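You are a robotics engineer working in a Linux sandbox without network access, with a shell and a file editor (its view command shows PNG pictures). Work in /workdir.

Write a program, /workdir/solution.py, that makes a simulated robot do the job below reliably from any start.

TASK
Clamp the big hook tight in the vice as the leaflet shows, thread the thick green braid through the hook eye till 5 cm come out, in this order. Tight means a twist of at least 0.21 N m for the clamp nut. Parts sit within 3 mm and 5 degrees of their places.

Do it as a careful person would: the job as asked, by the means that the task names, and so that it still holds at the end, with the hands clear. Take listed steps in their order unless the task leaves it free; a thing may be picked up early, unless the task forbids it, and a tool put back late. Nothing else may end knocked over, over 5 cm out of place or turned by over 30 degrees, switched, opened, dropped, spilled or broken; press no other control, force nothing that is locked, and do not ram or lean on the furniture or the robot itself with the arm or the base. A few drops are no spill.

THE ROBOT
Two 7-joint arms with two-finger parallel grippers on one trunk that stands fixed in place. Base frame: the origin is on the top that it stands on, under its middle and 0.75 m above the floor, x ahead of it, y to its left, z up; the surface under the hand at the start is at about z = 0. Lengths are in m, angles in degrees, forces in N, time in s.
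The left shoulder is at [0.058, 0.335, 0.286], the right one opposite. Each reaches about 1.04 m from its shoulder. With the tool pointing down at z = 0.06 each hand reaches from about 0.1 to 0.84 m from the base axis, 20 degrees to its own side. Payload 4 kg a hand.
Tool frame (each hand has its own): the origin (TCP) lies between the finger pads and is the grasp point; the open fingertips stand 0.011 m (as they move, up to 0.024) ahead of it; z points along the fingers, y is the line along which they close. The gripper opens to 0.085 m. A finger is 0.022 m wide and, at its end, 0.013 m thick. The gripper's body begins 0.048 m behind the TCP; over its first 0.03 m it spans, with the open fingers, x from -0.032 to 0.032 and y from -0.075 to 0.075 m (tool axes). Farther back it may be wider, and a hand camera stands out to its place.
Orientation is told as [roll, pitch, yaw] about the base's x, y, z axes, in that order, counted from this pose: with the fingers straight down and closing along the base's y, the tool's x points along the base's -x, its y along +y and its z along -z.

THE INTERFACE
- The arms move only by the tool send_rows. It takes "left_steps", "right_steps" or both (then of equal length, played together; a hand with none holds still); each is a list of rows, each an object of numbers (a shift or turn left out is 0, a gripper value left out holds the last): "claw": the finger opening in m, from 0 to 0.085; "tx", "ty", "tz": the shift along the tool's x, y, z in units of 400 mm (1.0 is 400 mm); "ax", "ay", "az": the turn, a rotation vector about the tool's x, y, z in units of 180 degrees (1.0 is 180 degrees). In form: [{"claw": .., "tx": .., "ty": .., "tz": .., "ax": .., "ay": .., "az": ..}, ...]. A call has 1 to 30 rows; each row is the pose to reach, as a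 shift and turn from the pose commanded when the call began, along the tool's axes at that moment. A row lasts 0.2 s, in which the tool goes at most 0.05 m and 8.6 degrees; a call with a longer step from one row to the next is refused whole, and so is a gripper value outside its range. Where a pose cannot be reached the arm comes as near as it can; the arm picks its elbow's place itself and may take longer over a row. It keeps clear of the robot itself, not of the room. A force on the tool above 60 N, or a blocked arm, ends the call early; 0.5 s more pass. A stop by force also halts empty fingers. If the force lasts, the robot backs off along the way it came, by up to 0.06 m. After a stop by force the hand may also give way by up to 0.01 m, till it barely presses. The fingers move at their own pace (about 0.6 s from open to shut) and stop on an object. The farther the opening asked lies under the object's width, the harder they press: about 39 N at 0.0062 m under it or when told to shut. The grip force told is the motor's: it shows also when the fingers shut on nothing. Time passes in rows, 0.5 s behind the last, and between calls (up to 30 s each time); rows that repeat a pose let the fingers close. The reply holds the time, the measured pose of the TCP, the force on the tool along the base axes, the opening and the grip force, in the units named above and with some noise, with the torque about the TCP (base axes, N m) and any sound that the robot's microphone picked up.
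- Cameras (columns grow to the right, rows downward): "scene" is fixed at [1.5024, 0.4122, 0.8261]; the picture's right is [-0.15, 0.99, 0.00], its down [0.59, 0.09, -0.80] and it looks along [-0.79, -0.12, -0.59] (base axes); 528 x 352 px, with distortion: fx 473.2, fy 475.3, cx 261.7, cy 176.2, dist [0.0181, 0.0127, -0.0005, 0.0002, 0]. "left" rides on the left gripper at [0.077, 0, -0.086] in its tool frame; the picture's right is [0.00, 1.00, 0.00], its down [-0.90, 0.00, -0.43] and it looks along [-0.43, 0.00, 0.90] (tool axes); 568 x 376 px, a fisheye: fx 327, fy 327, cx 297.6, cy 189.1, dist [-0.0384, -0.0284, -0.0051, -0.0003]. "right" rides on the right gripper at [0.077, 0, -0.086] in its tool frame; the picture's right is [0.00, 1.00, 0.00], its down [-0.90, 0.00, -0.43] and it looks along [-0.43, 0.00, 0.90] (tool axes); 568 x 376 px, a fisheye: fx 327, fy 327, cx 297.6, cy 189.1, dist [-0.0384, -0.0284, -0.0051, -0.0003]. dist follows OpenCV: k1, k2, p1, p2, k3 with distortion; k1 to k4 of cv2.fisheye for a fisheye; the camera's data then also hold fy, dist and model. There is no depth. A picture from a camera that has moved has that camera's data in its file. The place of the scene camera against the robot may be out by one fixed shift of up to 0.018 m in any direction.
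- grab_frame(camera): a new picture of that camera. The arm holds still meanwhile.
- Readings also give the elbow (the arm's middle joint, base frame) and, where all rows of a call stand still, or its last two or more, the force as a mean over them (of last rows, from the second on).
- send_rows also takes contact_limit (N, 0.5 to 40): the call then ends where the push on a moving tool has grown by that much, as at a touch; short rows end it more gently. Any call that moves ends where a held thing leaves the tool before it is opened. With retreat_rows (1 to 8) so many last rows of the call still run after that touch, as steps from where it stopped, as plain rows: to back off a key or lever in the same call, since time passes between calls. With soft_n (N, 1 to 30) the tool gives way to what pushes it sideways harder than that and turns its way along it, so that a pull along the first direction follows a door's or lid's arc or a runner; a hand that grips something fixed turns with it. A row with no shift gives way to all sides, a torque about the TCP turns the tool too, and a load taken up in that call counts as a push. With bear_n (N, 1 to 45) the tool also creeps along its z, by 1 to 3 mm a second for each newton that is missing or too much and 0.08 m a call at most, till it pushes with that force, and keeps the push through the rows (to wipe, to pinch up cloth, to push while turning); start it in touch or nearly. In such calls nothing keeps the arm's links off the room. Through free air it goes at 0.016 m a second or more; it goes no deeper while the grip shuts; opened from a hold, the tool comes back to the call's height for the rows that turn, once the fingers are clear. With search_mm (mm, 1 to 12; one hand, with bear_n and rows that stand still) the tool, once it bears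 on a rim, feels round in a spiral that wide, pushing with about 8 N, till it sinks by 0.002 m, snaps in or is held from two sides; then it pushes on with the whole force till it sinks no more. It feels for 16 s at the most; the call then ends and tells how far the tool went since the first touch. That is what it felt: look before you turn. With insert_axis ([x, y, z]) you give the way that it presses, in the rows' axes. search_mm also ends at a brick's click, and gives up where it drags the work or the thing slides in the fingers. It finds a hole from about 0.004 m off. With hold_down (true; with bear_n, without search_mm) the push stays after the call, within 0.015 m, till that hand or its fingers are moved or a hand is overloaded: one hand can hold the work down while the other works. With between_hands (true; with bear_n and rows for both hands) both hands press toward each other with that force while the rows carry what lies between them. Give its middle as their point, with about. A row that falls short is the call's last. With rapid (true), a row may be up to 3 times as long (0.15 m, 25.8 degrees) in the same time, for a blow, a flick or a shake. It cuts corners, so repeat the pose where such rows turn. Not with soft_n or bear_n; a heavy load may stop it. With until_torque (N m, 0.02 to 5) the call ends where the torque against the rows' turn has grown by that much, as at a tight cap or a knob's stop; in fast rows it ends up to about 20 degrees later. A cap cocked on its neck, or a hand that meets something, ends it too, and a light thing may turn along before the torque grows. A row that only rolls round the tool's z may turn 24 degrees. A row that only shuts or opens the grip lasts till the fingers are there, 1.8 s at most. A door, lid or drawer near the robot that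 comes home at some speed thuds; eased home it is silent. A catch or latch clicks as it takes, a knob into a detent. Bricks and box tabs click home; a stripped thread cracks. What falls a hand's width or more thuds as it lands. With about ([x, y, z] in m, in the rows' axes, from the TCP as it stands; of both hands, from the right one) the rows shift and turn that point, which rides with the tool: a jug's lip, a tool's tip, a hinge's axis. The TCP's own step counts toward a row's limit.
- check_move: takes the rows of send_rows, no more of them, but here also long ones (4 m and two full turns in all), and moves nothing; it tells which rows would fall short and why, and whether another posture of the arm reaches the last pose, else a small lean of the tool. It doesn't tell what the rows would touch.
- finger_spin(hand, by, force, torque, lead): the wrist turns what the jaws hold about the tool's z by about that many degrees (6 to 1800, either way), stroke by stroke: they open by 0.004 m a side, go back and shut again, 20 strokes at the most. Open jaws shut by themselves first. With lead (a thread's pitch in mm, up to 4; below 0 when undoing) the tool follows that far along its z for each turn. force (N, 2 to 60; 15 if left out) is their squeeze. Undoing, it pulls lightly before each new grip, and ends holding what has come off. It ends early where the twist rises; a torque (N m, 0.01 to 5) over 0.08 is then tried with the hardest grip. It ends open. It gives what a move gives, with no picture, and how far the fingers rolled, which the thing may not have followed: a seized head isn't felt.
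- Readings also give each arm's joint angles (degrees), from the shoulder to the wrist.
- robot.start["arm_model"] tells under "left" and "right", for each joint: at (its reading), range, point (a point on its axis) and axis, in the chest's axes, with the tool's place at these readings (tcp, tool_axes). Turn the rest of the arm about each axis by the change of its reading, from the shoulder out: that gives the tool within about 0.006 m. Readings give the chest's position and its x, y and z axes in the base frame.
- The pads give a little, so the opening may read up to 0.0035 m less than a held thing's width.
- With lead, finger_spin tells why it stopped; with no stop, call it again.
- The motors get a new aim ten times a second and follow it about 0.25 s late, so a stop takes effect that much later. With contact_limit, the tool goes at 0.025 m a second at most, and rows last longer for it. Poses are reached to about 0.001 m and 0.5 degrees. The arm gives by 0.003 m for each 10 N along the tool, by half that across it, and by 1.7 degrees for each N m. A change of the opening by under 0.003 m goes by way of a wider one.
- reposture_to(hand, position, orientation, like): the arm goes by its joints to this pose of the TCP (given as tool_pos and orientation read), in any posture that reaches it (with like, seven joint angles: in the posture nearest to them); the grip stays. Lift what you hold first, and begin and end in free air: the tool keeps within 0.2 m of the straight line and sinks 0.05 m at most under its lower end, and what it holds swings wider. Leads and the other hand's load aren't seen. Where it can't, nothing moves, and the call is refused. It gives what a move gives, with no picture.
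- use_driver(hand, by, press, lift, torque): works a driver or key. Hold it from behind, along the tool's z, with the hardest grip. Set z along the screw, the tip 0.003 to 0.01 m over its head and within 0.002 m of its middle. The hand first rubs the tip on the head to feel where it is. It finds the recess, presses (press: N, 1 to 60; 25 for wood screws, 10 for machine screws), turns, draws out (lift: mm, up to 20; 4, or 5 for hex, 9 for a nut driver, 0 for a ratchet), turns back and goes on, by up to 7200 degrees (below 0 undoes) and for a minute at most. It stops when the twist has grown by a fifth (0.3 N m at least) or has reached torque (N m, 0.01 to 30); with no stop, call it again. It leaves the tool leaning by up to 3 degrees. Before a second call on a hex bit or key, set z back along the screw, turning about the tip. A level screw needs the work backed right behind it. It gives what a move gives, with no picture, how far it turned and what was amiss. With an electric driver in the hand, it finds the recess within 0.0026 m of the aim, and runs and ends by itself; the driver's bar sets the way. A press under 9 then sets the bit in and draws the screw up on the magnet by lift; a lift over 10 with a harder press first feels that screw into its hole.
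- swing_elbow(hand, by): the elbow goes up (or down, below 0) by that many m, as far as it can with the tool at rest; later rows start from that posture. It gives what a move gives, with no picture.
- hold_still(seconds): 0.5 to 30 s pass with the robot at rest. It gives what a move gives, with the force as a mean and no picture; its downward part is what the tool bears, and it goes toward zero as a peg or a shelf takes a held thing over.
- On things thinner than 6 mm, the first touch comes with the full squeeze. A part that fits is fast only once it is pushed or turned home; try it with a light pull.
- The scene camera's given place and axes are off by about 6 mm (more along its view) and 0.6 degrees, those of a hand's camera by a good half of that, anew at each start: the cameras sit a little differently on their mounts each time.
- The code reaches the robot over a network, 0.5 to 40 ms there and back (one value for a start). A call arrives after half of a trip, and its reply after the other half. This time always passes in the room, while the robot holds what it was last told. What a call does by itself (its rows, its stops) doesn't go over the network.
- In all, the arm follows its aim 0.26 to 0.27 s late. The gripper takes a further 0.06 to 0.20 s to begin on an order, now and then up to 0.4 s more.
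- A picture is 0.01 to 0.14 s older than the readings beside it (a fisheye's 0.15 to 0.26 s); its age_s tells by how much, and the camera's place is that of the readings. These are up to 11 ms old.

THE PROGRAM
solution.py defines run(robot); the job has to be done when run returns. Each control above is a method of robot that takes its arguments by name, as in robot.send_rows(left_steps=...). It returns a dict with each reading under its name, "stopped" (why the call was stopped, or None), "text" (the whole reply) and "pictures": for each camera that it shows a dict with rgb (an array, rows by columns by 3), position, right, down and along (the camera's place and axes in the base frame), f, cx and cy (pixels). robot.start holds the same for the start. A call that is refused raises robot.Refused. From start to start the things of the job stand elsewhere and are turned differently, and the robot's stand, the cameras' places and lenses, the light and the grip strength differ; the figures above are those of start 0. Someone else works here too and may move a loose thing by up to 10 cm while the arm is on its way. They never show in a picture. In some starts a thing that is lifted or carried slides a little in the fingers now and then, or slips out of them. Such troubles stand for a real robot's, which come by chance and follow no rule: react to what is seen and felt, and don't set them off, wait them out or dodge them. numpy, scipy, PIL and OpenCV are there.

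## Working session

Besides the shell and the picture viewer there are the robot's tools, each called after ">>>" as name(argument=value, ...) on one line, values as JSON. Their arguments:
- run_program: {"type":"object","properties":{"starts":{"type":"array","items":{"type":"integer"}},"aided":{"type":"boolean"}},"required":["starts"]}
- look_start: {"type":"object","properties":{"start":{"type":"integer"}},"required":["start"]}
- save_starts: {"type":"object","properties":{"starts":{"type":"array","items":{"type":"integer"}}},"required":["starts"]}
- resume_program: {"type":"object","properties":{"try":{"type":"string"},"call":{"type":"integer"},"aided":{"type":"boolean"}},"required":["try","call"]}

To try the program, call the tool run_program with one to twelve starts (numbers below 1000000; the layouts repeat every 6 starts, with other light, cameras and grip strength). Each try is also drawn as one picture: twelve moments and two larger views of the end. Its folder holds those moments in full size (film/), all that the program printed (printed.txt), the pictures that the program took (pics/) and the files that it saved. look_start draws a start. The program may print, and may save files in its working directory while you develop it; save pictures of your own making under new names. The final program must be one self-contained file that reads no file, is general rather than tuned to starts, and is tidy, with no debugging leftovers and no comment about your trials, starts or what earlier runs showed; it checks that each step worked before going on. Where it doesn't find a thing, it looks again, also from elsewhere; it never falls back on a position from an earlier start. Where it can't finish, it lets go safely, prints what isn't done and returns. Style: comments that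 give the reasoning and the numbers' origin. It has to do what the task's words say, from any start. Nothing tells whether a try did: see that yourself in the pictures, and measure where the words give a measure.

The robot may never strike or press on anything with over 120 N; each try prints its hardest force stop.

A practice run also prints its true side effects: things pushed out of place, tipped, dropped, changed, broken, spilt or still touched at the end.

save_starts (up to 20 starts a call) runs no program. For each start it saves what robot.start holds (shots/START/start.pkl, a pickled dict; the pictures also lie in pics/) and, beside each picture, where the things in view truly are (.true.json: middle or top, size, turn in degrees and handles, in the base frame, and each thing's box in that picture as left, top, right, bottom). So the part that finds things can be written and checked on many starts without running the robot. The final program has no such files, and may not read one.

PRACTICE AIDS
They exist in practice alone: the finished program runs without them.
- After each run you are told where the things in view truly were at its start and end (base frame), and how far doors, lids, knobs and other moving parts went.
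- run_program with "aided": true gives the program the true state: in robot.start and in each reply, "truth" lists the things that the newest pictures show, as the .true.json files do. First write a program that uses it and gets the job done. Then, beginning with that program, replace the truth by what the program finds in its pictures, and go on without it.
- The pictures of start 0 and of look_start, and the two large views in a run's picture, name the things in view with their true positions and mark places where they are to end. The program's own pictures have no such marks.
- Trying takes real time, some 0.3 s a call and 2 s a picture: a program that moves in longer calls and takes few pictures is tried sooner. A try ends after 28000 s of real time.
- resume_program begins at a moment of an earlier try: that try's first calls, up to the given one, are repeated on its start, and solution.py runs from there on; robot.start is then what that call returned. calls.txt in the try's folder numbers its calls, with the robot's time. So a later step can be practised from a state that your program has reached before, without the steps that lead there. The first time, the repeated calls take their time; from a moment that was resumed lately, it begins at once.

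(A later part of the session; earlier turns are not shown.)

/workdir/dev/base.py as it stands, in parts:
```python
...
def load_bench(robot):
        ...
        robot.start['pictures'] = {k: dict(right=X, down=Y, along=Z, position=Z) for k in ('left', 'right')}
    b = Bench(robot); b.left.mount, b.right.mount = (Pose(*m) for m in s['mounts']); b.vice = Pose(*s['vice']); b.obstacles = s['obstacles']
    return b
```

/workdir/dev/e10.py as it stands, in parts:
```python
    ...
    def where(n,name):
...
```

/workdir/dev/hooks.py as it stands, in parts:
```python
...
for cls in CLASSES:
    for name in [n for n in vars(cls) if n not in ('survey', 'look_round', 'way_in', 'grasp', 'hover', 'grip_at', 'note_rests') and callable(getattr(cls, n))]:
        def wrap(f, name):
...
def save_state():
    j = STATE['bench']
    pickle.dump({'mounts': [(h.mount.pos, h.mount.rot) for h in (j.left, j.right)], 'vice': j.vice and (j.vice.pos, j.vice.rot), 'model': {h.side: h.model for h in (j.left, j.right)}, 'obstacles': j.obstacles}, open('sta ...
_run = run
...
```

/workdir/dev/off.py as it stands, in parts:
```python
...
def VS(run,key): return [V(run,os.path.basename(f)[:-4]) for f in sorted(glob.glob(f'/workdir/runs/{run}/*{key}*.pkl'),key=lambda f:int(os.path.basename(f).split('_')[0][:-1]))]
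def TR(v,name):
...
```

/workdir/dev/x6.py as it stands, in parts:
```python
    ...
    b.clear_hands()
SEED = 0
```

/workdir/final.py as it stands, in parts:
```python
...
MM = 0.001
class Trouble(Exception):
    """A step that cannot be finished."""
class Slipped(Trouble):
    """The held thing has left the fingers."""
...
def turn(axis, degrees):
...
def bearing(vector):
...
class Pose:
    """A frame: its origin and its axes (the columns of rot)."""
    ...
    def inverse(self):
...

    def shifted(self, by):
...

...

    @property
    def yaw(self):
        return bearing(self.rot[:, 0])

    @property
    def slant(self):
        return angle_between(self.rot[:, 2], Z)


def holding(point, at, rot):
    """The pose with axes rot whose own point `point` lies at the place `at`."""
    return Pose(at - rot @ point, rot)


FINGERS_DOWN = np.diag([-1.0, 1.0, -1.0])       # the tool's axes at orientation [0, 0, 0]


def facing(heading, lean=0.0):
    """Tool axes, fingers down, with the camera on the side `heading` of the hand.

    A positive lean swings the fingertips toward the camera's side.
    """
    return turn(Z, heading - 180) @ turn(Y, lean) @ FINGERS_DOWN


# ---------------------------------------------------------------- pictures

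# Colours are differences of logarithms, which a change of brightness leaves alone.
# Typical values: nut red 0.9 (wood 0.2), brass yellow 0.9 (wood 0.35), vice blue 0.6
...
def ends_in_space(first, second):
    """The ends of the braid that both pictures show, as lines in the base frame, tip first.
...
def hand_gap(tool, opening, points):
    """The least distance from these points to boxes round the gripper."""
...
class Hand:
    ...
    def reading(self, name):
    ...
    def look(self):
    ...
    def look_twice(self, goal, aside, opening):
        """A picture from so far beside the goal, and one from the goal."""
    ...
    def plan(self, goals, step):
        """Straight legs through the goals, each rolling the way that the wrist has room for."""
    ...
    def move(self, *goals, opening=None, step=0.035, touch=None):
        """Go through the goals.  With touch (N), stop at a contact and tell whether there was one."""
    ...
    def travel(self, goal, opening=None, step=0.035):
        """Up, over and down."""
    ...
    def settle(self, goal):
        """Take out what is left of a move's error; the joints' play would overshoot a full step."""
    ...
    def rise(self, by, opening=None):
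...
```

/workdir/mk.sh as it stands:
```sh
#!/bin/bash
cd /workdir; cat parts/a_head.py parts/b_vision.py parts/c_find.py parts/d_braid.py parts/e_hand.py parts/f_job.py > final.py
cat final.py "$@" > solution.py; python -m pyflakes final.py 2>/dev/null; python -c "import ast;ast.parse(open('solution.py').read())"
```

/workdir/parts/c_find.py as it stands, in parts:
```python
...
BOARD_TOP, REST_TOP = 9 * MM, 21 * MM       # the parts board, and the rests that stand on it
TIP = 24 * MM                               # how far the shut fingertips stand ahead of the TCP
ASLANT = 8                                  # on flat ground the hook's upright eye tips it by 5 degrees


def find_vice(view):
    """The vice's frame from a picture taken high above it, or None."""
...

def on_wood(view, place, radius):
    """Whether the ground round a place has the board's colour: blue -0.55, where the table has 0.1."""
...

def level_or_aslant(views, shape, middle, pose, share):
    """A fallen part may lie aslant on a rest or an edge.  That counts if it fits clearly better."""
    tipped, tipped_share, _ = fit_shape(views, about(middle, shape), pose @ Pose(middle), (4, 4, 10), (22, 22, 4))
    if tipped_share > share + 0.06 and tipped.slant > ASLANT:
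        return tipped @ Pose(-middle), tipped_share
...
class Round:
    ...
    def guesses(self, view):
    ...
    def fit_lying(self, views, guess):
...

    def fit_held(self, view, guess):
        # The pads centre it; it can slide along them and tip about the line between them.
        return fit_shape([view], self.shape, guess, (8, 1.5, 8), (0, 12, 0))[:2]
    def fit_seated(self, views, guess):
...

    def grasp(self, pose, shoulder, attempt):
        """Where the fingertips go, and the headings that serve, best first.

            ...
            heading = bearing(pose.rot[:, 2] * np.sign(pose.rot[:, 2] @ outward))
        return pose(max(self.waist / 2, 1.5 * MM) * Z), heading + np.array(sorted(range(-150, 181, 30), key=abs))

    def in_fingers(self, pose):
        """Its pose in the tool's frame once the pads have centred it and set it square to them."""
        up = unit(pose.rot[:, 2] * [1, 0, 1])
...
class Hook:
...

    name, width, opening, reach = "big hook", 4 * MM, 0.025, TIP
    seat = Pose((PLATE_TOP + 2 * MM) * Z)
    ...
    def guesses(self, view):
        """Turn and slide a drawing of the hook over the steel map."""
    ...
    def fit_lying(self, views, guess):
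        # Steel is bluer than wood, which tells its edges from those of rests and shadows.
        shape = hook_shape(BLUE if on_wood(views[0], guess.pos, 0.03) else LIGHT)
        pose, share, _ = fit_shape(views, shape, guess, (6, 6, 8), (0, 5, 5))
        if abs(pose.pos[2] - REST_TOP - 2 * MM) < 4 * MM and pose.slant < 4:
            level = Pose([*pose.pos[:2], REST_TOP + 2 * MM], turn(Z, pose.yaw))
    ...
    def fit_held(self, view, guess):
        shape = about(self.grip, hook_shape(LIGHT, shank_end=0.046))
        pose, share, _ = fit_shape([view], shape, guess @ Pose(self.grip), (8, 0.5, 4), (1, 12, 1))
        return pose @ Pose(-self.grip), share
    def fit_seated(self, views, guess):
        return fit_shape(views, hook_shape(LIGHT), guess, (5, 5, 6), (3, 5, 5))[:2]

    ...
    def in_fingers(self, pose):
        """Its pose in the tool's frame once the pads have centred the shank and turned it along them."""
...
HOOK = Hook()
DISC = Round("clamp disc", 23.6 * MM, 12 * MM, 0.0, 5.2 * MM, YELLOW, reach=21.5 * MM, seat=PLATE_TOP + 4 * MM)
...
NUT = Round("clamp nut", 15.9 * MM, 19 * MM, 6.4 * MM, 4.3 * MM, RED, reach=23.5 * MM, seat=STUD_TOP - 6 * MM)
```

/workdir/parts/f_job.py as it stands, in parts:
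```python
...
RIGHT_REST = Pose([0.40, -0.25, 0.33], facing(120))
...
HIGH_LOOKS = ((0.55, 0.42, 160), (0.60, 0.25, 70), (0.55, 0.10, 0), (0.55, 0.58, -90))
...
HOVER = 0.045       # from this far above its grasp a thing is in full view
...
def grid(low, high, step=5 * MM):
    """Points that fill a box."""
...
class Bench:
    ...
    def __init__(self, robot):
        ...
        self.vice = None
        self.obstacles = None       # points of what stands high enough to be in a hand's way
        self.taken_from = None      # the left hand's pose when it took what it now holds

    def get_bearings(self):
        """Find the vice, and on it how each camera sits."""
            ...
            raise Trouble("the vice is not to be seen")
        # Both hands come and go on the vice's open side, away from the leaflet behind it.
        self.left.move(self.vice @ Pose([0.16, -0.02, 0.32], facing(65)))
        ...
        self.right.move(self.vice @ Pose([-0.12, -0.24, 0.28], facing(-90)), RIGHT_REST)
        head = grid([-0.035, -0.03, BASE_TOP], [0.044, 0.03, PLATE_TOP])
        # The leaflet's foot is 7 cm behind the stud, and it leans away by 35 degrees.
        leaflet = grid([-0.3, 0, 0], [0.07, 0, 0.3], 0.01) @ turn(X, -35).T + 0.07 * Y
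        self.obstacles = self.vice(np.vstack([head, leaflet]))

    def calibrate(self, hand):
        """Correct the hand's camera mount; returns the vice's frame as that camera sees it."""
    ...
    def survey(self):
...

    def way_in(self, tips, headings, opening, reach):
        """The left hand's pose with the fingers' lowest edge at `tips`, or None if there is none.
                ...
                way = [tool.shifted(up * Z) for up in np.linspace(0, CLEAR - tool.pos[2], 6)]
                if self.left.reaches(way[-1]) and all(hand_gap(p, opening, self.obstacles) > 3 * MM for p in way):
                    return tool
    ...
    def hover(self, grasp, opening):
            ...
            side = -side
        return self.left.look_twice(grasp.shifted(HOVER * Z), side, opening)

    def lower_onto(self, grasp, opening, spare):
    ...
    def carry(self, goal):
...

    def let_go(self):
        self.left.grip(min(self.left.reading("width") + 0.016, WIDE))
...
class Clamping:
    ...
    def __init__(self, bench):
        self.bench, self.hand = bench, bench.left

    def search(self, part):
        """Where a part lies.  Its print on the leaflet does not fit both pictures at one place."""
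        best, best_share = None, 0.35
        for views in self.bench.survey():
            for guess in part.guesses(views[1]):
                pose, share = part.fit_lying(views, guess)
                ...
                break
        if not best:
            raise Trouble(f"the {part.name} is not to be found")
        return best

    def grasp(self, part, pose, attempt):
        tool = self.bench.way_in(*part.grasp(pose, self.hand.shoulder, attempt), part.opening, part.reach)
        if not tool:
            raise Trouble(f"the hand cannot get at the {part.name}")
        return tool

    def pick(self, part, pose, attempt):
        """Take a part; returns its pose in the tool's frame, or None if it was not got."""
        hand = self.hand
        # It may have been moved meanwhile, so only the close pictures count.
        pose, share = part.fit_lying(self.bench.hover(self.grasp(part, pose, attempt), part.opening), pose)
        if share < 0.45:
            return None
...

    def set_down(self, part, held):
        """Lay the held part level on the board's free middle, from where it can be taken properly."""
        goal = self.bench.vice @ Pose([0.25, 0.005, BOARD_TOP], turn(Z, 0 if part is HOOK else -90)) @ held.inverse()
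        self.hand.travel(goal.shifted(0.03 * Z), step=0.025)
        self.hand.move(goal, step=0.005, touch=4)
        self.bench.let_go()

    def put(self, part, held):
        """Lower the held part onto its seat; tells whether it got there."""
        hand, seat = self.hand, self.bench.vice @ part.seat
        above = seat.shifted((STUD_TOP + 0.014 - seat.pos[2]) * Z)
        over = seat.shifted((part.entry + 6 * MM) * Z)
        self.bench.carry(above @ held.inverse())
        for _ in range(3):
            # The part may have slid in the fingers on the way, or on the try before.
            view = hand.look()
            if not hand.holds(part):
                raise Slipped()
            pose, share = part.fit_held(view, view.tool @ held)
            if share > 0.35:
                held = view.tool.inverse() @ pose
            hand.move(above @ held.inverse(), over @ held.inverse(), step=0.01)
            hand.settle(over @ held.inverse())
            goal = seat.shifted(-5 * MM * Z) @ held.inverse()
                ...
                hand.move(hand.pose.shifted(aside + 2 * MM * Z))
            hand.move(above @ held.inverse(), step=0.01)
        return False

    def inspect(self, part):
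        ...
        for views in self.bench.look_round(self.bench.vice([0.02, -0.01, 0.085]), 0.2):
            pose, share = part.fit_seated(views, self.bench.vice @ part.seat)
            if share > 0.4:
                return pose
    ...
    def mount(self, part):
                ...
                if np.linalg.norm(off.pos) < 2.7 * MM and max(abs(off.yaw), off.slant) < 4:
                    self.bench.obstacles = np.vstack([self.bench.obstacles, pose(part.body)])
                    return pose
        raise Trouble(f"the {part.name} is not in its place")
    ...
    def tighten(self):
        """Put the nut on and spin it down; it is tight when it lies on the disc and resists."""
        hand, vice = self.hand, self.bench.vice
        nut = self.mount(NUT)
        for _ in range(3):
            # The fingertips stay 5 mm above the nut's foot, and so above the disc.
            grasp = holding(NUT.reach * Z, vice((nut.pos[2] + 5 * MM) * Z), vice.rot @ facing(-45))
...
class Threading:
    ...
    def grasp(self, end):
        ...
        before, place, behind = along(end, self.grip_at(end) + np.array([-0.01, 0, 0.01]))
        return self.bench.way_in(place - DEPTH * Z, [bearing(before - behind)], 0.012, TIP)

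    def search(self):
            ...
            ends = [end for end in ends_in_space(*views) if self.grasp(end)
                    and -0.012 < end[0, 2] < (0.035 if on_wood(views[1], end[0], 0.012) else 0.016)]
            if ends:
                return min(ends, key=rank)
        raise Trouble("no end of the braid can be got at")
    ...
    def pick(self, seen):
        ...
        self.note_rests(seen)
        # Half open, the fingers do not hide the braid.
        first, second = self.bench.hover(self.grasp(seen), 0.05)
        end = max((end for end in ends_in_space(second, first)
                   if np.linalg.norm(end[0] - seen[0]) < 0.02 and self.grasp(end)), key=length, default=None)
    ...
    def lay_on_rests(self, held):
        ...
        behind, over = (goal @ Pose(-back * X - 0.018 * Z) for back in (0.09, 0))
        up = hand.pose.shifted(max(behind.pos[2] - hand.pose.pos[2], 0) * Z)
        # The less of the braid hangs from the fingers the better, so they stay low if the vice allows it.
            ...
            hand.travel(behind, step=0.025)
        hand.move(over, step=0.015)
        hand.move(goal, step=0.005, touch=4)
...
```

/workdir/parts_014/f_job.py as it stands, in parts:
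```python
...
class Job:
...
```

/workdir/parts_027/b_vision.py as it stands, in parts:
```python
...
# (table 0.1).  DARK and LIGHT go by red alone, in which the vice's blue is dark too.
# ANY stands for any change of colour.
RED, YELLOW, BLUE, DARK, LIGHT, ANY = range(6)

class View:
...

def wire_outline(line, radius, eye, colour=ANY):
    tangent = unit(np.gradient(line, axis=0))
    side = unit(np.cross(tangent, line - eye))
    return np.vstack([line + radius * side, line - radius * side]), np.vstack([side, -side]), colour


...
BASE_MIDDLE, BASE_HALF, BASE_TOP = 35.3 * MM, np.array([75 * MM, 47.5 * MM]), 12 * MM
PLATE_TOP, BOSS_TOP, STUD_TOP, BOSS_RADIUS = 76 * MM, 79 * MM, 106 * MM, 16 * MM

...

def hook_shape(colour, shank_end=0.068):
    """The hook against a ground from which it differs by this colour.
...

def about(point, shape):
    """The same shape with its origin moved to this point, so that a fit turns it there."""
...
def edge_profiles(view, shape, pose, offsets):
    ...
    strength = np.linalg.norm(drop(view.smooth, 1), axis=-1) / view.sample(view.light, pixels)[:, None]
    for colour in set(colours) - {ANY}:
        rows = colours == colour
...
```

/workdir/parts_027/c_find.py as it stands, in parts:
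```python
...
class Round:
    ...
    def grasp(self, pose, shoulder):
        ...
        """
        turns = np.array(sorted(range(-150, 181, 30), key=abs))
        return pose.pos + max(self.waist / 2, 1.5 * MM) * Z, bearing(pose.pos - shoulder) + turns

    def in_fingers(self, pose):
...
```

View /workdir/v/a.png

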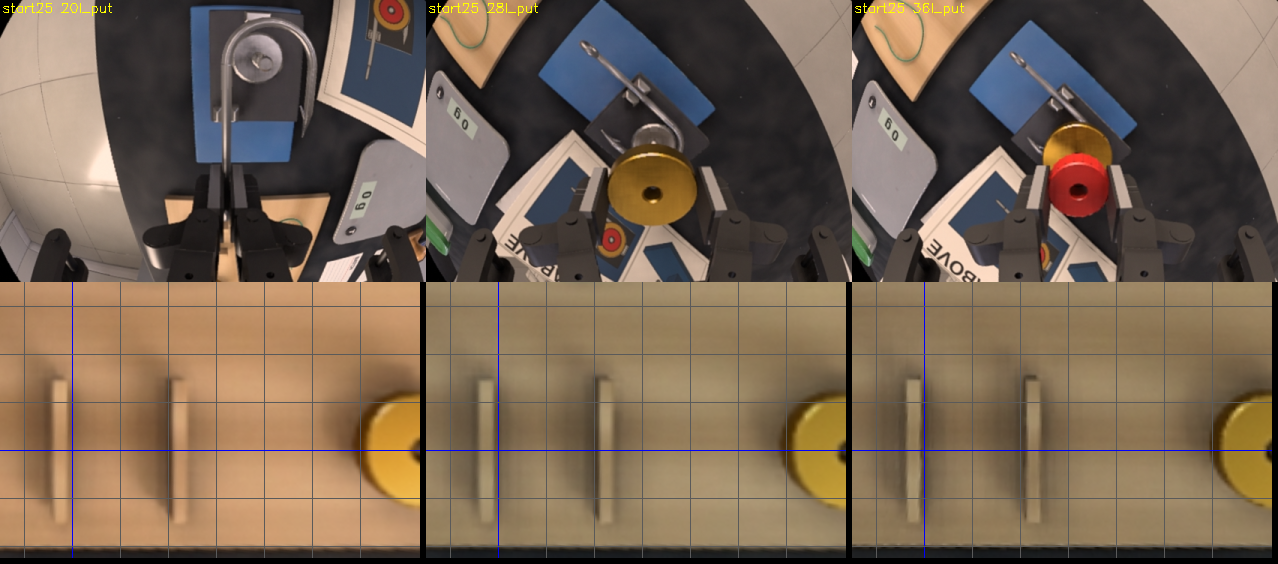

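```bash
cd /workdir; python - <<'E'
def sub(f,a,b):
    s=open(f).read(); assert s.count(a)==1,(f,a[:50],s.count(a)); open(f,'w').write(s.replace(a,b))
def between(f,a,b,new):
    s=open(f).read(); i=s.index(a); j=s.index(b,i); open(f,'w').write(s[:i]+new+s[j:])
B,C,F='parts/b_vision.py','parts/c_find.py','parts/f_job.py'
sub(B,'''PLATE_TOP, BOSS_TOP, STUD_TOP, BOSS_RADIUS = 76 * MM, 79 * MM, 106 * MM, 16 * MM''','''PLATE_TOP, STUD_TOP = 76 * MM, 106 * MM''')
sub(B,'''def wire_outline(line, radius, eye, colour=ANY):''','''def wire_outline(line, radius, eye):
    """Steel is lighter than the table and the vice."""''')
sub(B,'''np.vstack([side, -side]), colour
''','''np.vstack([side, -side]), LIGHT
''')
between(B,'def hook_shape(','def about(','''def hook_shape(eye):
    return joined(wire_outline(hook_line(0.068), WIRE, eye), wire_outline(ring_line(), EYE_WIRE, eye))


def bend_shape(eye):
    """The part of the hook that the fingers do not hide."""
    return joined(wire_outline(hook_line(0.046), WIRE, eye))


def eye_shape(eye):
    """The part of the hook that stands out of the vice."""
    shank = np.arange(0.044, 0.068, 0.002)[:, None] * X - BEND * Y
    return joined(wire_outline(shank, WIRE, eye), wire_outline(ring_line(), EYE_WIRE, eye))


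''')
sub(B,"    for colour in set(colours) - {ANY}:","    for colour in set(colours):")
sub(B,"# ANY stands for any change of colour.\nRED, YELLOW, BLUE, DARK, LIGHT, ANY = range(6)","RED, YELLOW, BLUE, DARK, LIGHT = range(5)")
between(C,'def on_wood(','def level_or_aslant','''def on_wood(view, points):
    """Whether the ground at these points has the board's colour: blue -0.55, where the table has 0.1."""
    return view.colour_at(BLUE, points) < -0.2


''')
sub(F,"on_wood(views[1], end[0], 0.012)","on_wood(views[1], end[0] + circle(0.012, 0)[0]).mean() > 0.5")
between(C,'''        # Steel is bluer than wood''','''        pose, share, _ = fit_shape(views, shape, guess, (6, 6, 8)''','''        # On wood it is the steel's bluer colour that tells its edges from those of rests and shadows.
        points, outward, _ = hook_shape(Z)
        colours = np.where(on_wood(views[1], guess(points + 5 * MM * outward)), BLUE, LIGHT)

        def shape(eye):
            return *hook_shape(eye)[:2], colours

''')
sub(C,'''        shape = about(self.grip, hook_shape(LIGHT, shank_end=0.046))
''','''        shape = about(self.grip, bend_shape)
''')
sub(C,"fit_shape(views, hook_shape(LIGHT), guess,","fit_shape(views, hook_shape, guess,")
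sub(C,'"big hook", 4 * MM, 0.025, TIP','"big hook", 4 * MM, 0.016, TIP')
between(C,'''    def grasp(self, pose, shoulder, attempt):
        """The fingertips go 8''','    def in_fingers(self, pose):\n        """Its pose in the tool\'s frame once the pads have centred the shank','''    def grasps(self, pose, shoulder, attempt):
        """The fingertips go 8 mm under the shank, and the camera over the bend.

        Where something keeps them from their place, they take hold nearer to the bend.
        """
        backs = np.roll(np.arange(0, 0.06, 0.006), -3 * max(attempt - 1, 0))
        return [(pose(self.grip - back * X) - 8 * MM * Z, [pose.yaw + 180]) for back in backs]

''')
sub(C,'''    def grasp(self, pose, shoulder, attempt):
        """Where the fingertips go, and''','''    def grasps(self, pose, shoulder, attempt):
        """Where the fingertips go, and''')
sub(C,'''        return pose(max(self.waist / 2, 1.5 * MM) * Z), heading + np.array(sorted(range(-150, 181, 30), key=abs))
''','''        turns = np.array(sorted(range(-150, 181, 30), key=abs))
        return [(pose(max(self.waist / 2, 1.5 * MM) * Z), heading + turns)]
''')
# bench
sub(F,'''        self.obstacles = None       # points of what stands high enough to be in a hand's way
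''','''        # Points of what stands high enough to be in a hand's way: the vice's head in its own
        # frame, with the parts that come onto it, and the leaflet in the base frame.
        self.head = grid([-0.035, -0.03, BASE_TOP], [0.044, 0.03, PLATE_TOP])
        self.leaflet = None
''')
between(F,'    def get_bearings(self):','        # Both hands come and go','''    @property
    def obstacles(self):
        return np.vstack([self.vice(self.head), self.leaflet])

    def locate_vice(self):
        for x, y, heading in HIGH_LOOKS:
            self.left.move(Pose([x, y, 0.33], facing(heading)))
            vice = find_vice(self.left.look())
            if vice:
                return vice
        raise Trouble("the vice is not to be seen")

    def follow_vice(self, views):
        """The vice stands loose, so each look at it counts; tells whether it is still about its place."""
        vice, share, _ = fit_shape(views, base_shape, self.vice, (8, 8, 0), (0, 0, 5))
        moved = self.vice.inverse() @ vice
        # Such a fit errs by up to 1 mm and 0.3 degrees, and finds two thirds of the outline.
        if share > 0.45 and (np.linalg.norm(moved.pos) > 1.3 * MM or abs(moved.yaw) > 0.8):
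            self.vice = vice
        return share > 0.45

    def get_bearings(self):
        """Find the vice, and on it how each camera sits."""
        for hand in (self.right, self.left):
            hand.rise(max(0.32 - hand.pose.pos[2], 0))
        self.right.move(RIGHT_REST)
        self.vice = self.locate_vice()
''')
between(F,"        head = grid([-0.035","    def calibrate",'''        # The leaflet's foot is 7 cm behind the stud, and it leans away by 35 degrees.
        self.leaflet = self.vice(grid([-0.3, 0, 0], [0.07, 0, 0.3], 0.01) @ turn(X, -35).T + 0.07 * Y)

''')
sub(F,"def way_in(self, tips, headings, opening, reach):","def way_in(self, tips, headings, opening, reach, obstacles):")
sub(F,"all(hand_gap(p, opening, self.obstacles) > 3 * MM for p in way)","all(hand_gap(p, opening, obstacles) > 3 * MM for p in way)")
sub(F,"[bearing(before - behind)], 0.012, TIP)","[bearing(before - behind)], 0.012, TIP, self.bench.obstacles)")
sub(F,'''        return self.left.look_twice(grasp.shifted(HOVER * Z), side, opening)
''','''        # At least half open, the fingers do not hide what they are to take.
        return self.left.look_twice(grasp.shifted(HOVER * Z), side, max(opening, 0.05))
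''')
sub(F,'''        # Half open, the fingers do not hide the braid.
        first, second = self.bench.hover(self.grasp(seen), 0.05)
''','''        first, second = self.bench.hover(self.grasp(seen), 0.012)
''')
sub(F,'''    def let_go(self):''','''    def shift(self, goal):
        """Take a load to a place over the board, going high only where the vice is in the way."""
        hand, obstacles = self.left, self.obstacles
        up = hand.pose.shifted(max(goal.pos[2] - hand.pose.pos[2], 0) * Z)
        if all(hand_gap(pose, hand.reading("width"), obstacles) > 0.015 for pose in hand.plan([up, goal], 0.02)):
            hand.move(up, goal, step=0.02)
        else:
            hand.travel(goal, step=0.025)

    def let_go(self):''')
between(F,"        up = hand.pose.shifted(max(behind","        hand.move(over, step=0.015)",'''        self.bench.shift(behind)
''')
# clamping
sub(F,'''        self.bench, self.hand = bench, bench.left

''','''        self.bench, self.hand = bench, bench.left
        self.home = None        # the hook's pose on its two rests, which stand at x = -5 and 45 mm

''')
between(F,"        if not best:","    def pick(self, part",'''        if not best:
            raise Trouble(f"the {part.name} is not to be found")
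        self.home = self.home or best
        return best

    def grasp(self, part, pose, attempt):
        """The hand's pose for taking a part.  The fingers come down on a rest only if they must."""
        rests = self.home([[x, y, -5 * MM] for x in (-5 * MM, 45 * MM) for y in np.linspace(-0.029, 0.029, 9)])
        for obstacles in (np.vstack([self.bench.obstacles, rests]), self.bench.obstacles):
            for tips, headings in part.grasps(pose, self.hand.shoulder, attempt):
                tool = self.bench.way_in(tips, headings, part.opening, part.reach, obstacles)
                if tool:
                    return tool
        raise Trouble(f"the hand cannot get at the {part.name}")

''')
between(F,"    def set_down(self","            pose, share = part.fit_held",'''    def set_down(self, part, held):
        """Lay the held part where it can be taken properly: the hook on its rests, the others on the board's middle."""
        middle = Pose([*self.home([0.095, 0.055, 0])[:2], BOARD_TOP], turn(Z, self.home.yaw - 90))
        goal = (self.home if part is HOOK else middle) @ held.inverse()
        self.bench.shift(goal.shifted(0.03 * Z))
        self.hand.move(goal, step=0.005, touch=4)
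        self.bench.let_go()

    def put(self, part, held):
        """Lower the held part onto its seat; tells whether it got there."""
        hand, bench = self.hand, self.bench
        above = Pose((STUD_TOP + 0.014) * Z, part.seat.rot)
        bench.carry(bench.vice @ above @ held.inverse())
        for _ in range(3):
            view = hand.look()
            if not hand.holds(part):
                raise Slipped()
            if not bench.follow_vice([view]):
                bench.vice = bench.locate_vice()
                hand.travel(bench.vice @ above @ held.inverse(), step=0.025)
                continue
            # The part may have slid in the fingers on the way, or on the try before.
''')
between(F,"            hand.move(above @ held.inverse(), over @","            for _ in range(3):\n                free =",'''            high, over, goal = (bench.vice @ place @ held.inverse() for place in (
                above, part.seat.shifted((part.entry + 6 * MM) * Z), part.seat.shifted(-5 * MM * Z)))
            hand.move(high, over, step=0.01)
            hand.settle(over)
''')
sub(F,"            hand.move(above @ held.inverse(), step=0.01)\n        return False","            hand.move(high, step=0.01)\n        return False")
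sub(F,'''            pose, share = part.fit_seated(views, self.bench.vice @ part.seat)
''','''            self.bench.follow_vice(views)
            pose, share = part.fit_seated(views, self.bench.vice @ part.seat)
''')
sub(F,'''                    self.bench.obstacles = np.vstack([self.bench.obstacles, pose(part.body)])
''','''                    self.bench.head = np.vstack([self.bench.head, part.seat(part.body)])
''')
sub(F,'''        hand, vice = self.hand, self.bench.vice
        nut = self.mount(NUT)
        for _ in range(3):
''','''        hand, nut = self.hand, self.mount(NUT)
        for _ in range(3):
            vice = self.bench.vice
''')
sub('dev/hooks.py',"'obstacles': j.obstacles}","'obstacles': j.leaflet is not None and j.obstacles}")
sub('dev/hooks.py',"'grasp', 'hover',","'grasp', 'hover', 'obstacles',")
sub('dev/base.py',"b.obstacles = s['obstacles']","b.leaflet = b.vice(grid([-0.3, 0, 0], [0.07, 0, 0.3], 0.01) @ turn(X, -35).T + 0.07 * Y)")
E
grep -n 'ANY\|hook_shape\|on_wood\|BOSS' parts/*.py | cut -c1-150; ./mk.sh; awk 'length>120{print FILENAME": "FNR": "length}' parts/*.py
cat > dev/t36.py <<'E'
exec(open('/workdir/dev/off.py').read())
for run in ('028_start25','028_start26','028_start29','028_start30','028_start33','028_start34','027_start33','027_start26'):
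    vs=[v for v in VS(run,'l_') if 'survey' in v.name or 'pick' in v.name]; seen=set(); last=None
    for a,b in zip(vs[0::2],vs[1::2]):
        t=TR(b,'big hook'); kind=b.name.split('_')[-1]
        if not t or t['centre'][2]>0.05: continue
        c=np.array(t['centre']); key=(tuple((c*200).round()),kind)
        if key in seen: continue
        if kind=='survey':
            r=[HOOK.fit_lying([a,b],g) for g in HOOK.guesses(b)]
            if not r: continue
            p,s=max(r,key=lambda x:x[1]); last=p
        elif last and np.linalg.norm((b.tool.pos-c)[:2])<0.045: p,s=HOOK.fit_lying([a,b],last)
        else: continue
        seen.add(key); print(b.name,'tilt',t['tilt'],'share %.2f slant %.0f'%(s,p.slant),(p([0.0323,-0.0005,0])-c)*1e3)
E
python dev/t36.py
```

```text
parts/b_vision.py:198:def hook_shape(eye):
parts/c_find.py:24:def on_wood(view, points):
parts/c_find.py:136:        points, outward, _ = hook_shape(Z)
parts/c_find.py:137:        colours = np.where(on_wood(views[1], guess(points + 5 * MM * outward)), BLUE, LIGHT)
parts/c_find.py:140:            return *hook_shape(eye)[:2], colours
parts/c_find.py:154:        return fit_shape(views, hook_shape, guess, (5, 5, 6), (3, 5, 5))[:2]
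parts/f_job.py:422:                    and -0.012 < end[0, 2] < (0.035 if on_wood(views[1], end[0] + circle(0.012, 0)[0]).mean() > 0.5 else 0.016)]
parts/f_job.py: 422: 128
start25 02l_survey tilt 0 share 0.75 slant 0 [0.52 0.23 0.  ]
start25 04l_pick tilt 0 share 0.68 slant 0 [0.39 1.02 0.  ]
start25 12l_survey tilt 5 share 0.69 slant 6 [0.96 0.05 0.52]
start25 14l_pick tilt 5 share 0.51 slant 10 [ 0.7  -0.38  4.53]
start25 24l_survey tilt 16 share 0.79 slant 19 [ 0.44 -0.98 -1.14]
start25 26l_pick tilt 16 share 0.70 slant 18 [ 0.81  0.97 -1.52]
start26 02l_survey tilt 0 share 0.78 slant 0 [0.75 0.1  0.  ]
start26 04l_pick tilt 0 share 0.68 slant 0 [0.37 1.13 0.  ]
start26 14l_survey tilt 10 share 0.87 slant 11 [0.23 0.55 0.33]
start26 16l_pick tilt 10 share 0.69 slant 10 [1.18 1.16 0.54]
start26 18l_survey tilt 5 share 0.86 slant 4 [ 1.8  -0.33 -0.85]
start26 20l_pick tilt 5 share 0.53 slant 5 [ 0.86  0.78 -1.28]
start29 02l_survey tilt 0 share 0.76 slant 8 [ 1.56 -0.27 -2.65]
start29 04l_pick tilt 0 share 0.58 slant 5 [0.93 1.22 1.54]
start29 14l_survey tilt 9 share 0.86 slant 8 [ 1.39  1.51 -0.32]
start29 16l_pick tilt 9 share 0.51 slant 8 [1.22 1.33 0.53]
start29 96l_survey tilt 12 share 0.72 slant 11 [2.47 3.5  2.18]
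start29 98l_pick tilt 12 share 0.48 slant 8 [ 1.71  2.01 -1.92]
start30 02l_survey tilt 0 share 0.77 slant 0 [1.03 0.35 0.  ]
start30 04l_pick tilt 0 share 0.55 slant 0 [0.21 0.15 0.  ]
start30 14l_survey tilt 7 share 0.88 slant 7 [0.83 1.38 1.83]
start30 16l_pick tilt 7 share 0.57 slant 5 [ 0.07  2.06 -3.86]
start30 90l_pick tilt 19 share 0.32 slant 15 [2.26 2.15 1.23]
start30 100l_survey tilt 19 share 0.44 slant 5 [ 4.26  7.55 -0.12]
start30 114l_survey tilt 4 share 0.84 slant 0 [ 1.23 -0.06 -2.33]
start30 130l_survey tilt 4 share 0.85 slant 6 [-0.54 -0.63 -0.4 ]
start33 02l_survey tilt 0 share 0.76 slant 0 [0.82 0.14 0.  ]
start33 04l_pick tilt 0 share 0.62 slant 0 [0.44 1.07 0.  ]
start33 14l_survey tilt 176 share 0.55 slant 4 [1.59 0.95 0.94]
start33 18l_pick tilt 176 share 0.40 slant 4 [1.57 0.57 1.99]
start34 02l_survey tilt 0 share 0.78 slant 0 [1.24 0.3  0.  ]
start34 04l_pick tilt 0 share 0.60 slant 0 [1.29 0.86 0.  ]
start34 12l_survey tilt 4 share 0.70 slant 6 [-0.79 -0.41 -2.16]
start34 14l_pick tilt 4 share 0.62 slant 6 [ 0.38 -0.16  0.25]
start34 93l_survey tilt 4 share 0.82 slant 5 [ 0.79  0.26 -0.41]
start33 02l_survey tilt 0 share 0.78 slant 0 [0.89 0.07 0.  ]
start33 30l_pick tilt 0 share 0.71 slant 0 [0.54 1.08 0.  ]
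start33 34l_survey tilt 16 share 0.82 slant 13 [-1.56  1.19 -4.53]
start33 36l_pick tilt 16 share 0.77 slant 14 [ 0.1   0.9  -0.04]
start33 40l_survey tilt 1 share 0.94 slant 3 [-0.45  0.03  0.53]
start33 42l_pick tilt 1 share 0.66 slant 2 [-0.39 -0.44 -0.17]
start26 02l_survey tilt 0 share 0.80 slant 4 [ 0.95 -0.45 -2.31]
start26 06l_survey tilt 0 share 0.83 slant 4 [ 1.95 -1.04 -3.57]
start26 08l_pick tilt 0 share 0.61 slant 4 [ 1.81  0.92 -1.68]
start26 18l_survey tilt 0 share 0.81 slant 0 [1.31 0.31 0.  ]
start26 20l_pick tilt 0 share 0.55 slant 0 [0.4  0.32 0.  ]
start26 22l_survey tilt 17 share 0.82 slant 17 [ 1.37 -0.67 -0.55]
start26 38l_survey tilt 26 share 0.67 slant 15 [2.36 1.61 5.16]
start26 42l_pick tilt 26 share 0.49 slant 16 [-2.25 -0.51 -0.03]
```

```bash
cd /workdir; python - <<'E'
def sub(f,a,b):
    s=open(f).read(); assert s.count(a)==1,(f,a[:50],s.count(a)); open(f,'w').write(s.replace(a,b))
def between(f,a,b,new):
    s=open(f).read(); i=s.index(a); j=s.index(b,i); open(f,'w').write(s[:i]+new+s[j:])
C,F='parts/c_find.py','parts/f_job.py'
between(C,"        if abs(pose.pos[2] - REST_TOP","    def fit_held(self, view, guess):\n        shape = about",'''        # On its rests it lies level and at a known height, which makes the fit finer.
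        on_rests = Pose([*pose.pos[:2], REST_TOP + 2 * MM], turn(Z, pose.yaw))
        on_rests, rests_share, _ = fit_shape(views, shape, on_rests, (5, 5, 0), (0, 0, 3))
        if rests_share > share - CLEARLY:
            pose, share = on_rests, rests_share
        return level_or_aslant(views, shape, 0.03 * X, pose, share)

''')
sub(C,"if tipped_share > share + 0.06 and","if tipped_share > share + CLEARLY and")
sub(C,'''tips it by 5 degrees
''','''tips it by 5 degrees
CLEARLY = 0.06                              # two fits of one pose differ by less in their share
''')
between(F,"        for views in self.bench.survey():\n            # An end is taken","            if ends:\n                return min(ends, key=rank)",'''        def on_ground(tip, view):
            """An end is taken from the board, or from as low as the table: never from another thing's top."""
            return -0.012 < tip[2] < (0.035 if on_wood(view, tip + circle(0.012, 0)[0]).mean() > 0.5 else 0.016)

        for views in self.bench.survey():
            ends = [end for end in ends_in_space(*views) if on_ground(end[0], views[1]) and self.grasp(end)]
''')
E
./mk.sh; python dev/t36.py | grep -v 'tilt 0 .*slant 0' | cut -c1-70
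cat > dev/t37.py <<'E'
exec(open('/workdir/dev/off.py').read())
for d in sorted(glob.glob('/workdir/runs/01[45]_*')+glob.glob('/workdir/runs/021_*')):
    run=os.path.basename(d); S=VS(run,'survey') or VS(run,'search'); P=VS(run,'pick'); out=[]
    if len(S)<6 or not S[1].truth: continue
    for k,part in enumerate((HOOK,DISC,NUT)):
        a,b=S[2*k:2*k+2]; t=TR(b,part.name); r=[part.fit_lying([a,b],g) for g in part.guesses(b)]
        if not r or not t: out.append('none'); continue
        p,s=max(r,key=lambda x:x[1]); q,u=part.fit_lying(P[2*k:2*k+2],p); m=np.array([0.0323,-0.0005,0]) if part is HOOK else part.height/2*Z
        out.append('%.2f/%.0f %.2f/%.0f e%.1f'%(s,p.slant,u,q.slant,np.linalg.norm(q(m)-t['centre'])*1e3))
    print(run,' | '.join(out))
E
python dev/t37.py
```

```text
start25 02l_survey tilt 0 share 0.80 slant 1 [ 0.62 -0.   -1.53]
start25 12l_survey tilt 5 share 0.69 slant 6 [0.96 0.05 0.52]
start25 14l_pick tilt 5 share 0.51 slant 10 [ 0.7  -0.38  4.53]
start25 24l_survey tilt 16 share 0.79 slant 16 [ 0.68 -0.14 -0.75]
start25 26l_pick tilt 16 share 0.69 slant 16 [ 0.83  1.24 -1.35]
start26 14l_survey tilt 10 share 0.87 slant 11 [0.23 0.55 0.33]
start26 16l_pick tilt 10 share 0.69 slant 10 [1.18 1.16 0.54]
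start26 18l_survey tilt 5 share 0.86 slant 4 [ 1.8  -0.33 -0.85]
start26 20l_pick tilt 5 share 0.53 slant 5 [ 0.86  0.78 -1.28]
start29 14l_survey tilt 9 share 0.86 slant 8 [ 1.39  1.51 -0.32]
start29 16l_pick tilt 9 share 0.51 slant 8 [1.22 1.33 0.53]
start29 96l_survey tilt 12 share 0.72 slant 11 [2.47 3.5  2.18]
start29 98l_pick tilt 12 share 0.48 slant 8 [ 1.71  2.01 -1.92]
start30 14l_survey tilt 7 share 0.88 slant 7 [0.83 1.38 1.83]
start30 16l_pick tilt 7 share 0.57 slant 5 [ 0.07  2.06 -3.86]
start30 90l_pick tilt 19 share 0.33 slant 18 [2.78 2.37 2.25]
start30 100l_survey tilt 19 share 0.44 slant 5 [ 4.26  7.55 -0.12]
start30 114l_survey tilt 4 share 0.84 slant 0 [ 1.23 -0.06 -2.33]
start30 130l_survey tilt 4 share 0.85 slant 6 [-0.54 -0.63 -0.4 ]
start33 14l_survey tilt 176 share 0.55 slant 4 [1.59 0.95 0.94]
start33 18l_pick tilt 176 share 0.40 slant 4 [1.57 0.57 1.99]
start34 12l_survey tilt 4 share 0.70 slant 6 [-0.79 -0.41 -2.16]
start34 14l_pick tilt 4 share 0.62 slant 6 [ 0.38 -0.16  0.25]
start34 93l_survey tilt 4 share 0.82 slant 5 [ 0.79  0.26 -0.41]
start33 34l_survey tilt 16 share 0.81 slant 13 [-1.73  1.63 -4.71]
start33 36l_pick tilt 16 share 0.74 slant 13 [-0.03  1.07 -0.41]
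start33 40l_survey tilt 1 share 0.94 slant 3 [-0.45  0.03  0.53]
start33 42l_pick tilt 1 share 0.66 slant 2 [-0.39 -0.44 -0.17]
start26 06l_survey tilt 0 share 0.83 slant 4 [ 1.95 -1.04 -3.57]
start26 22l_survey tilt 17 share 0.82 slant 17 [ 1.37 -0.67 -0.55]
start26 38l_survey tilt 26 share 0.65 slant 14 [2.57 1.81 5.47]
start26 42l_pick tilt 26 share 0.45 slant 10 [-3.36 -0.21  3.17]
014_start20 0.71/0 0.20/0 e1.4 | 0.91/0 0.02/0 e2.0 | 0.91/0 0.00/0 e4.6
014_start21 0.78/0 0.28/0 e0.4 | 0.89/0 0.45/0 e1.3 | 0.88/0 0.01/0 e1.6
014_start22 0.79/0 0.26/0 e1.4 | 0.93/0 0.03/0 e3.2 | none
014_start23 0.75/0 0.27/0 e1.6 | 0.90/0 0.07/0 e4.6 | none
015_start24 0.88/0 0.58/0 e0.2 | 0.88/0 0.89/0 e1.3 | 1.00/0 0.97/0 e0.5
015_start25 0.79/0 0.67/0 e1.0 | 0.91/0 0.91/0 e0.9 | 1.00/0 0.95/0 e1.0
015_start26 0.82/0 0.67/0 e1.0 | 0.89/0 0.90/0 e0.6 | 1.00/0 0.95/0 e1.1
015_start27 0.76/0 0.61/0 e0.4 | 0.89/0 0.89/0 e0.8 | 1.00/0 0.95/0 e2.3
015_start28 0.77/0 0.71/0 e2.2 | 0.94/0 0.92/0 e0.9 | 1.00/0 0.96/0 e1.9
015_start29 0.75/0 0.61/0 e1.3 | 0.89/0 0.91/0 e0.6 | 1.00/0 0.92/0 e1.7
021_start25 0.78/0 0.68/0 e1.1 | 0.89/0 0.91/0 e1.0 | 0.98/0 0.95/0 e1.0
021_start26 0.81/0 0.70/0 e1.1 | 0.88/0 0.88/0 e0.6 | 1.00/0 0.95/0 e1.0
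021_start29 0.77/0 0.64/0 e1.4 | 0.88/0 0.92/0 e0.7 | 1.00/0 0.92/0 e1.0
021_start30 0.82/0 0.55/0 e0.2 | 0.88/0 0.92/0 e1.4 | 1.00/0 0.96/0 e0.4
021_start33 0.76/0 0.64/0 e1.2 | 0.88/0 0.89/0 e1.0 | 1.00/0 0.98/0 e0.5
021_start34 0.77/0 0.65/0 e0.6 | 0.88/0 0.94/0 e0.8 | 1.00/0 0.95/0 e2.2
```

```bash
cd /workdir; sed -i 's/^SEED = 0/SEED = 1/' dev/x6.py; sed -i "s/        except Trouble as e:\n            print(' FAILED', e)/XX/" dev/x6.py; ./mk.sh dev/hooks.py dev/base.py dev/drop.py dev/x6.py
```

```text
(no output)
```

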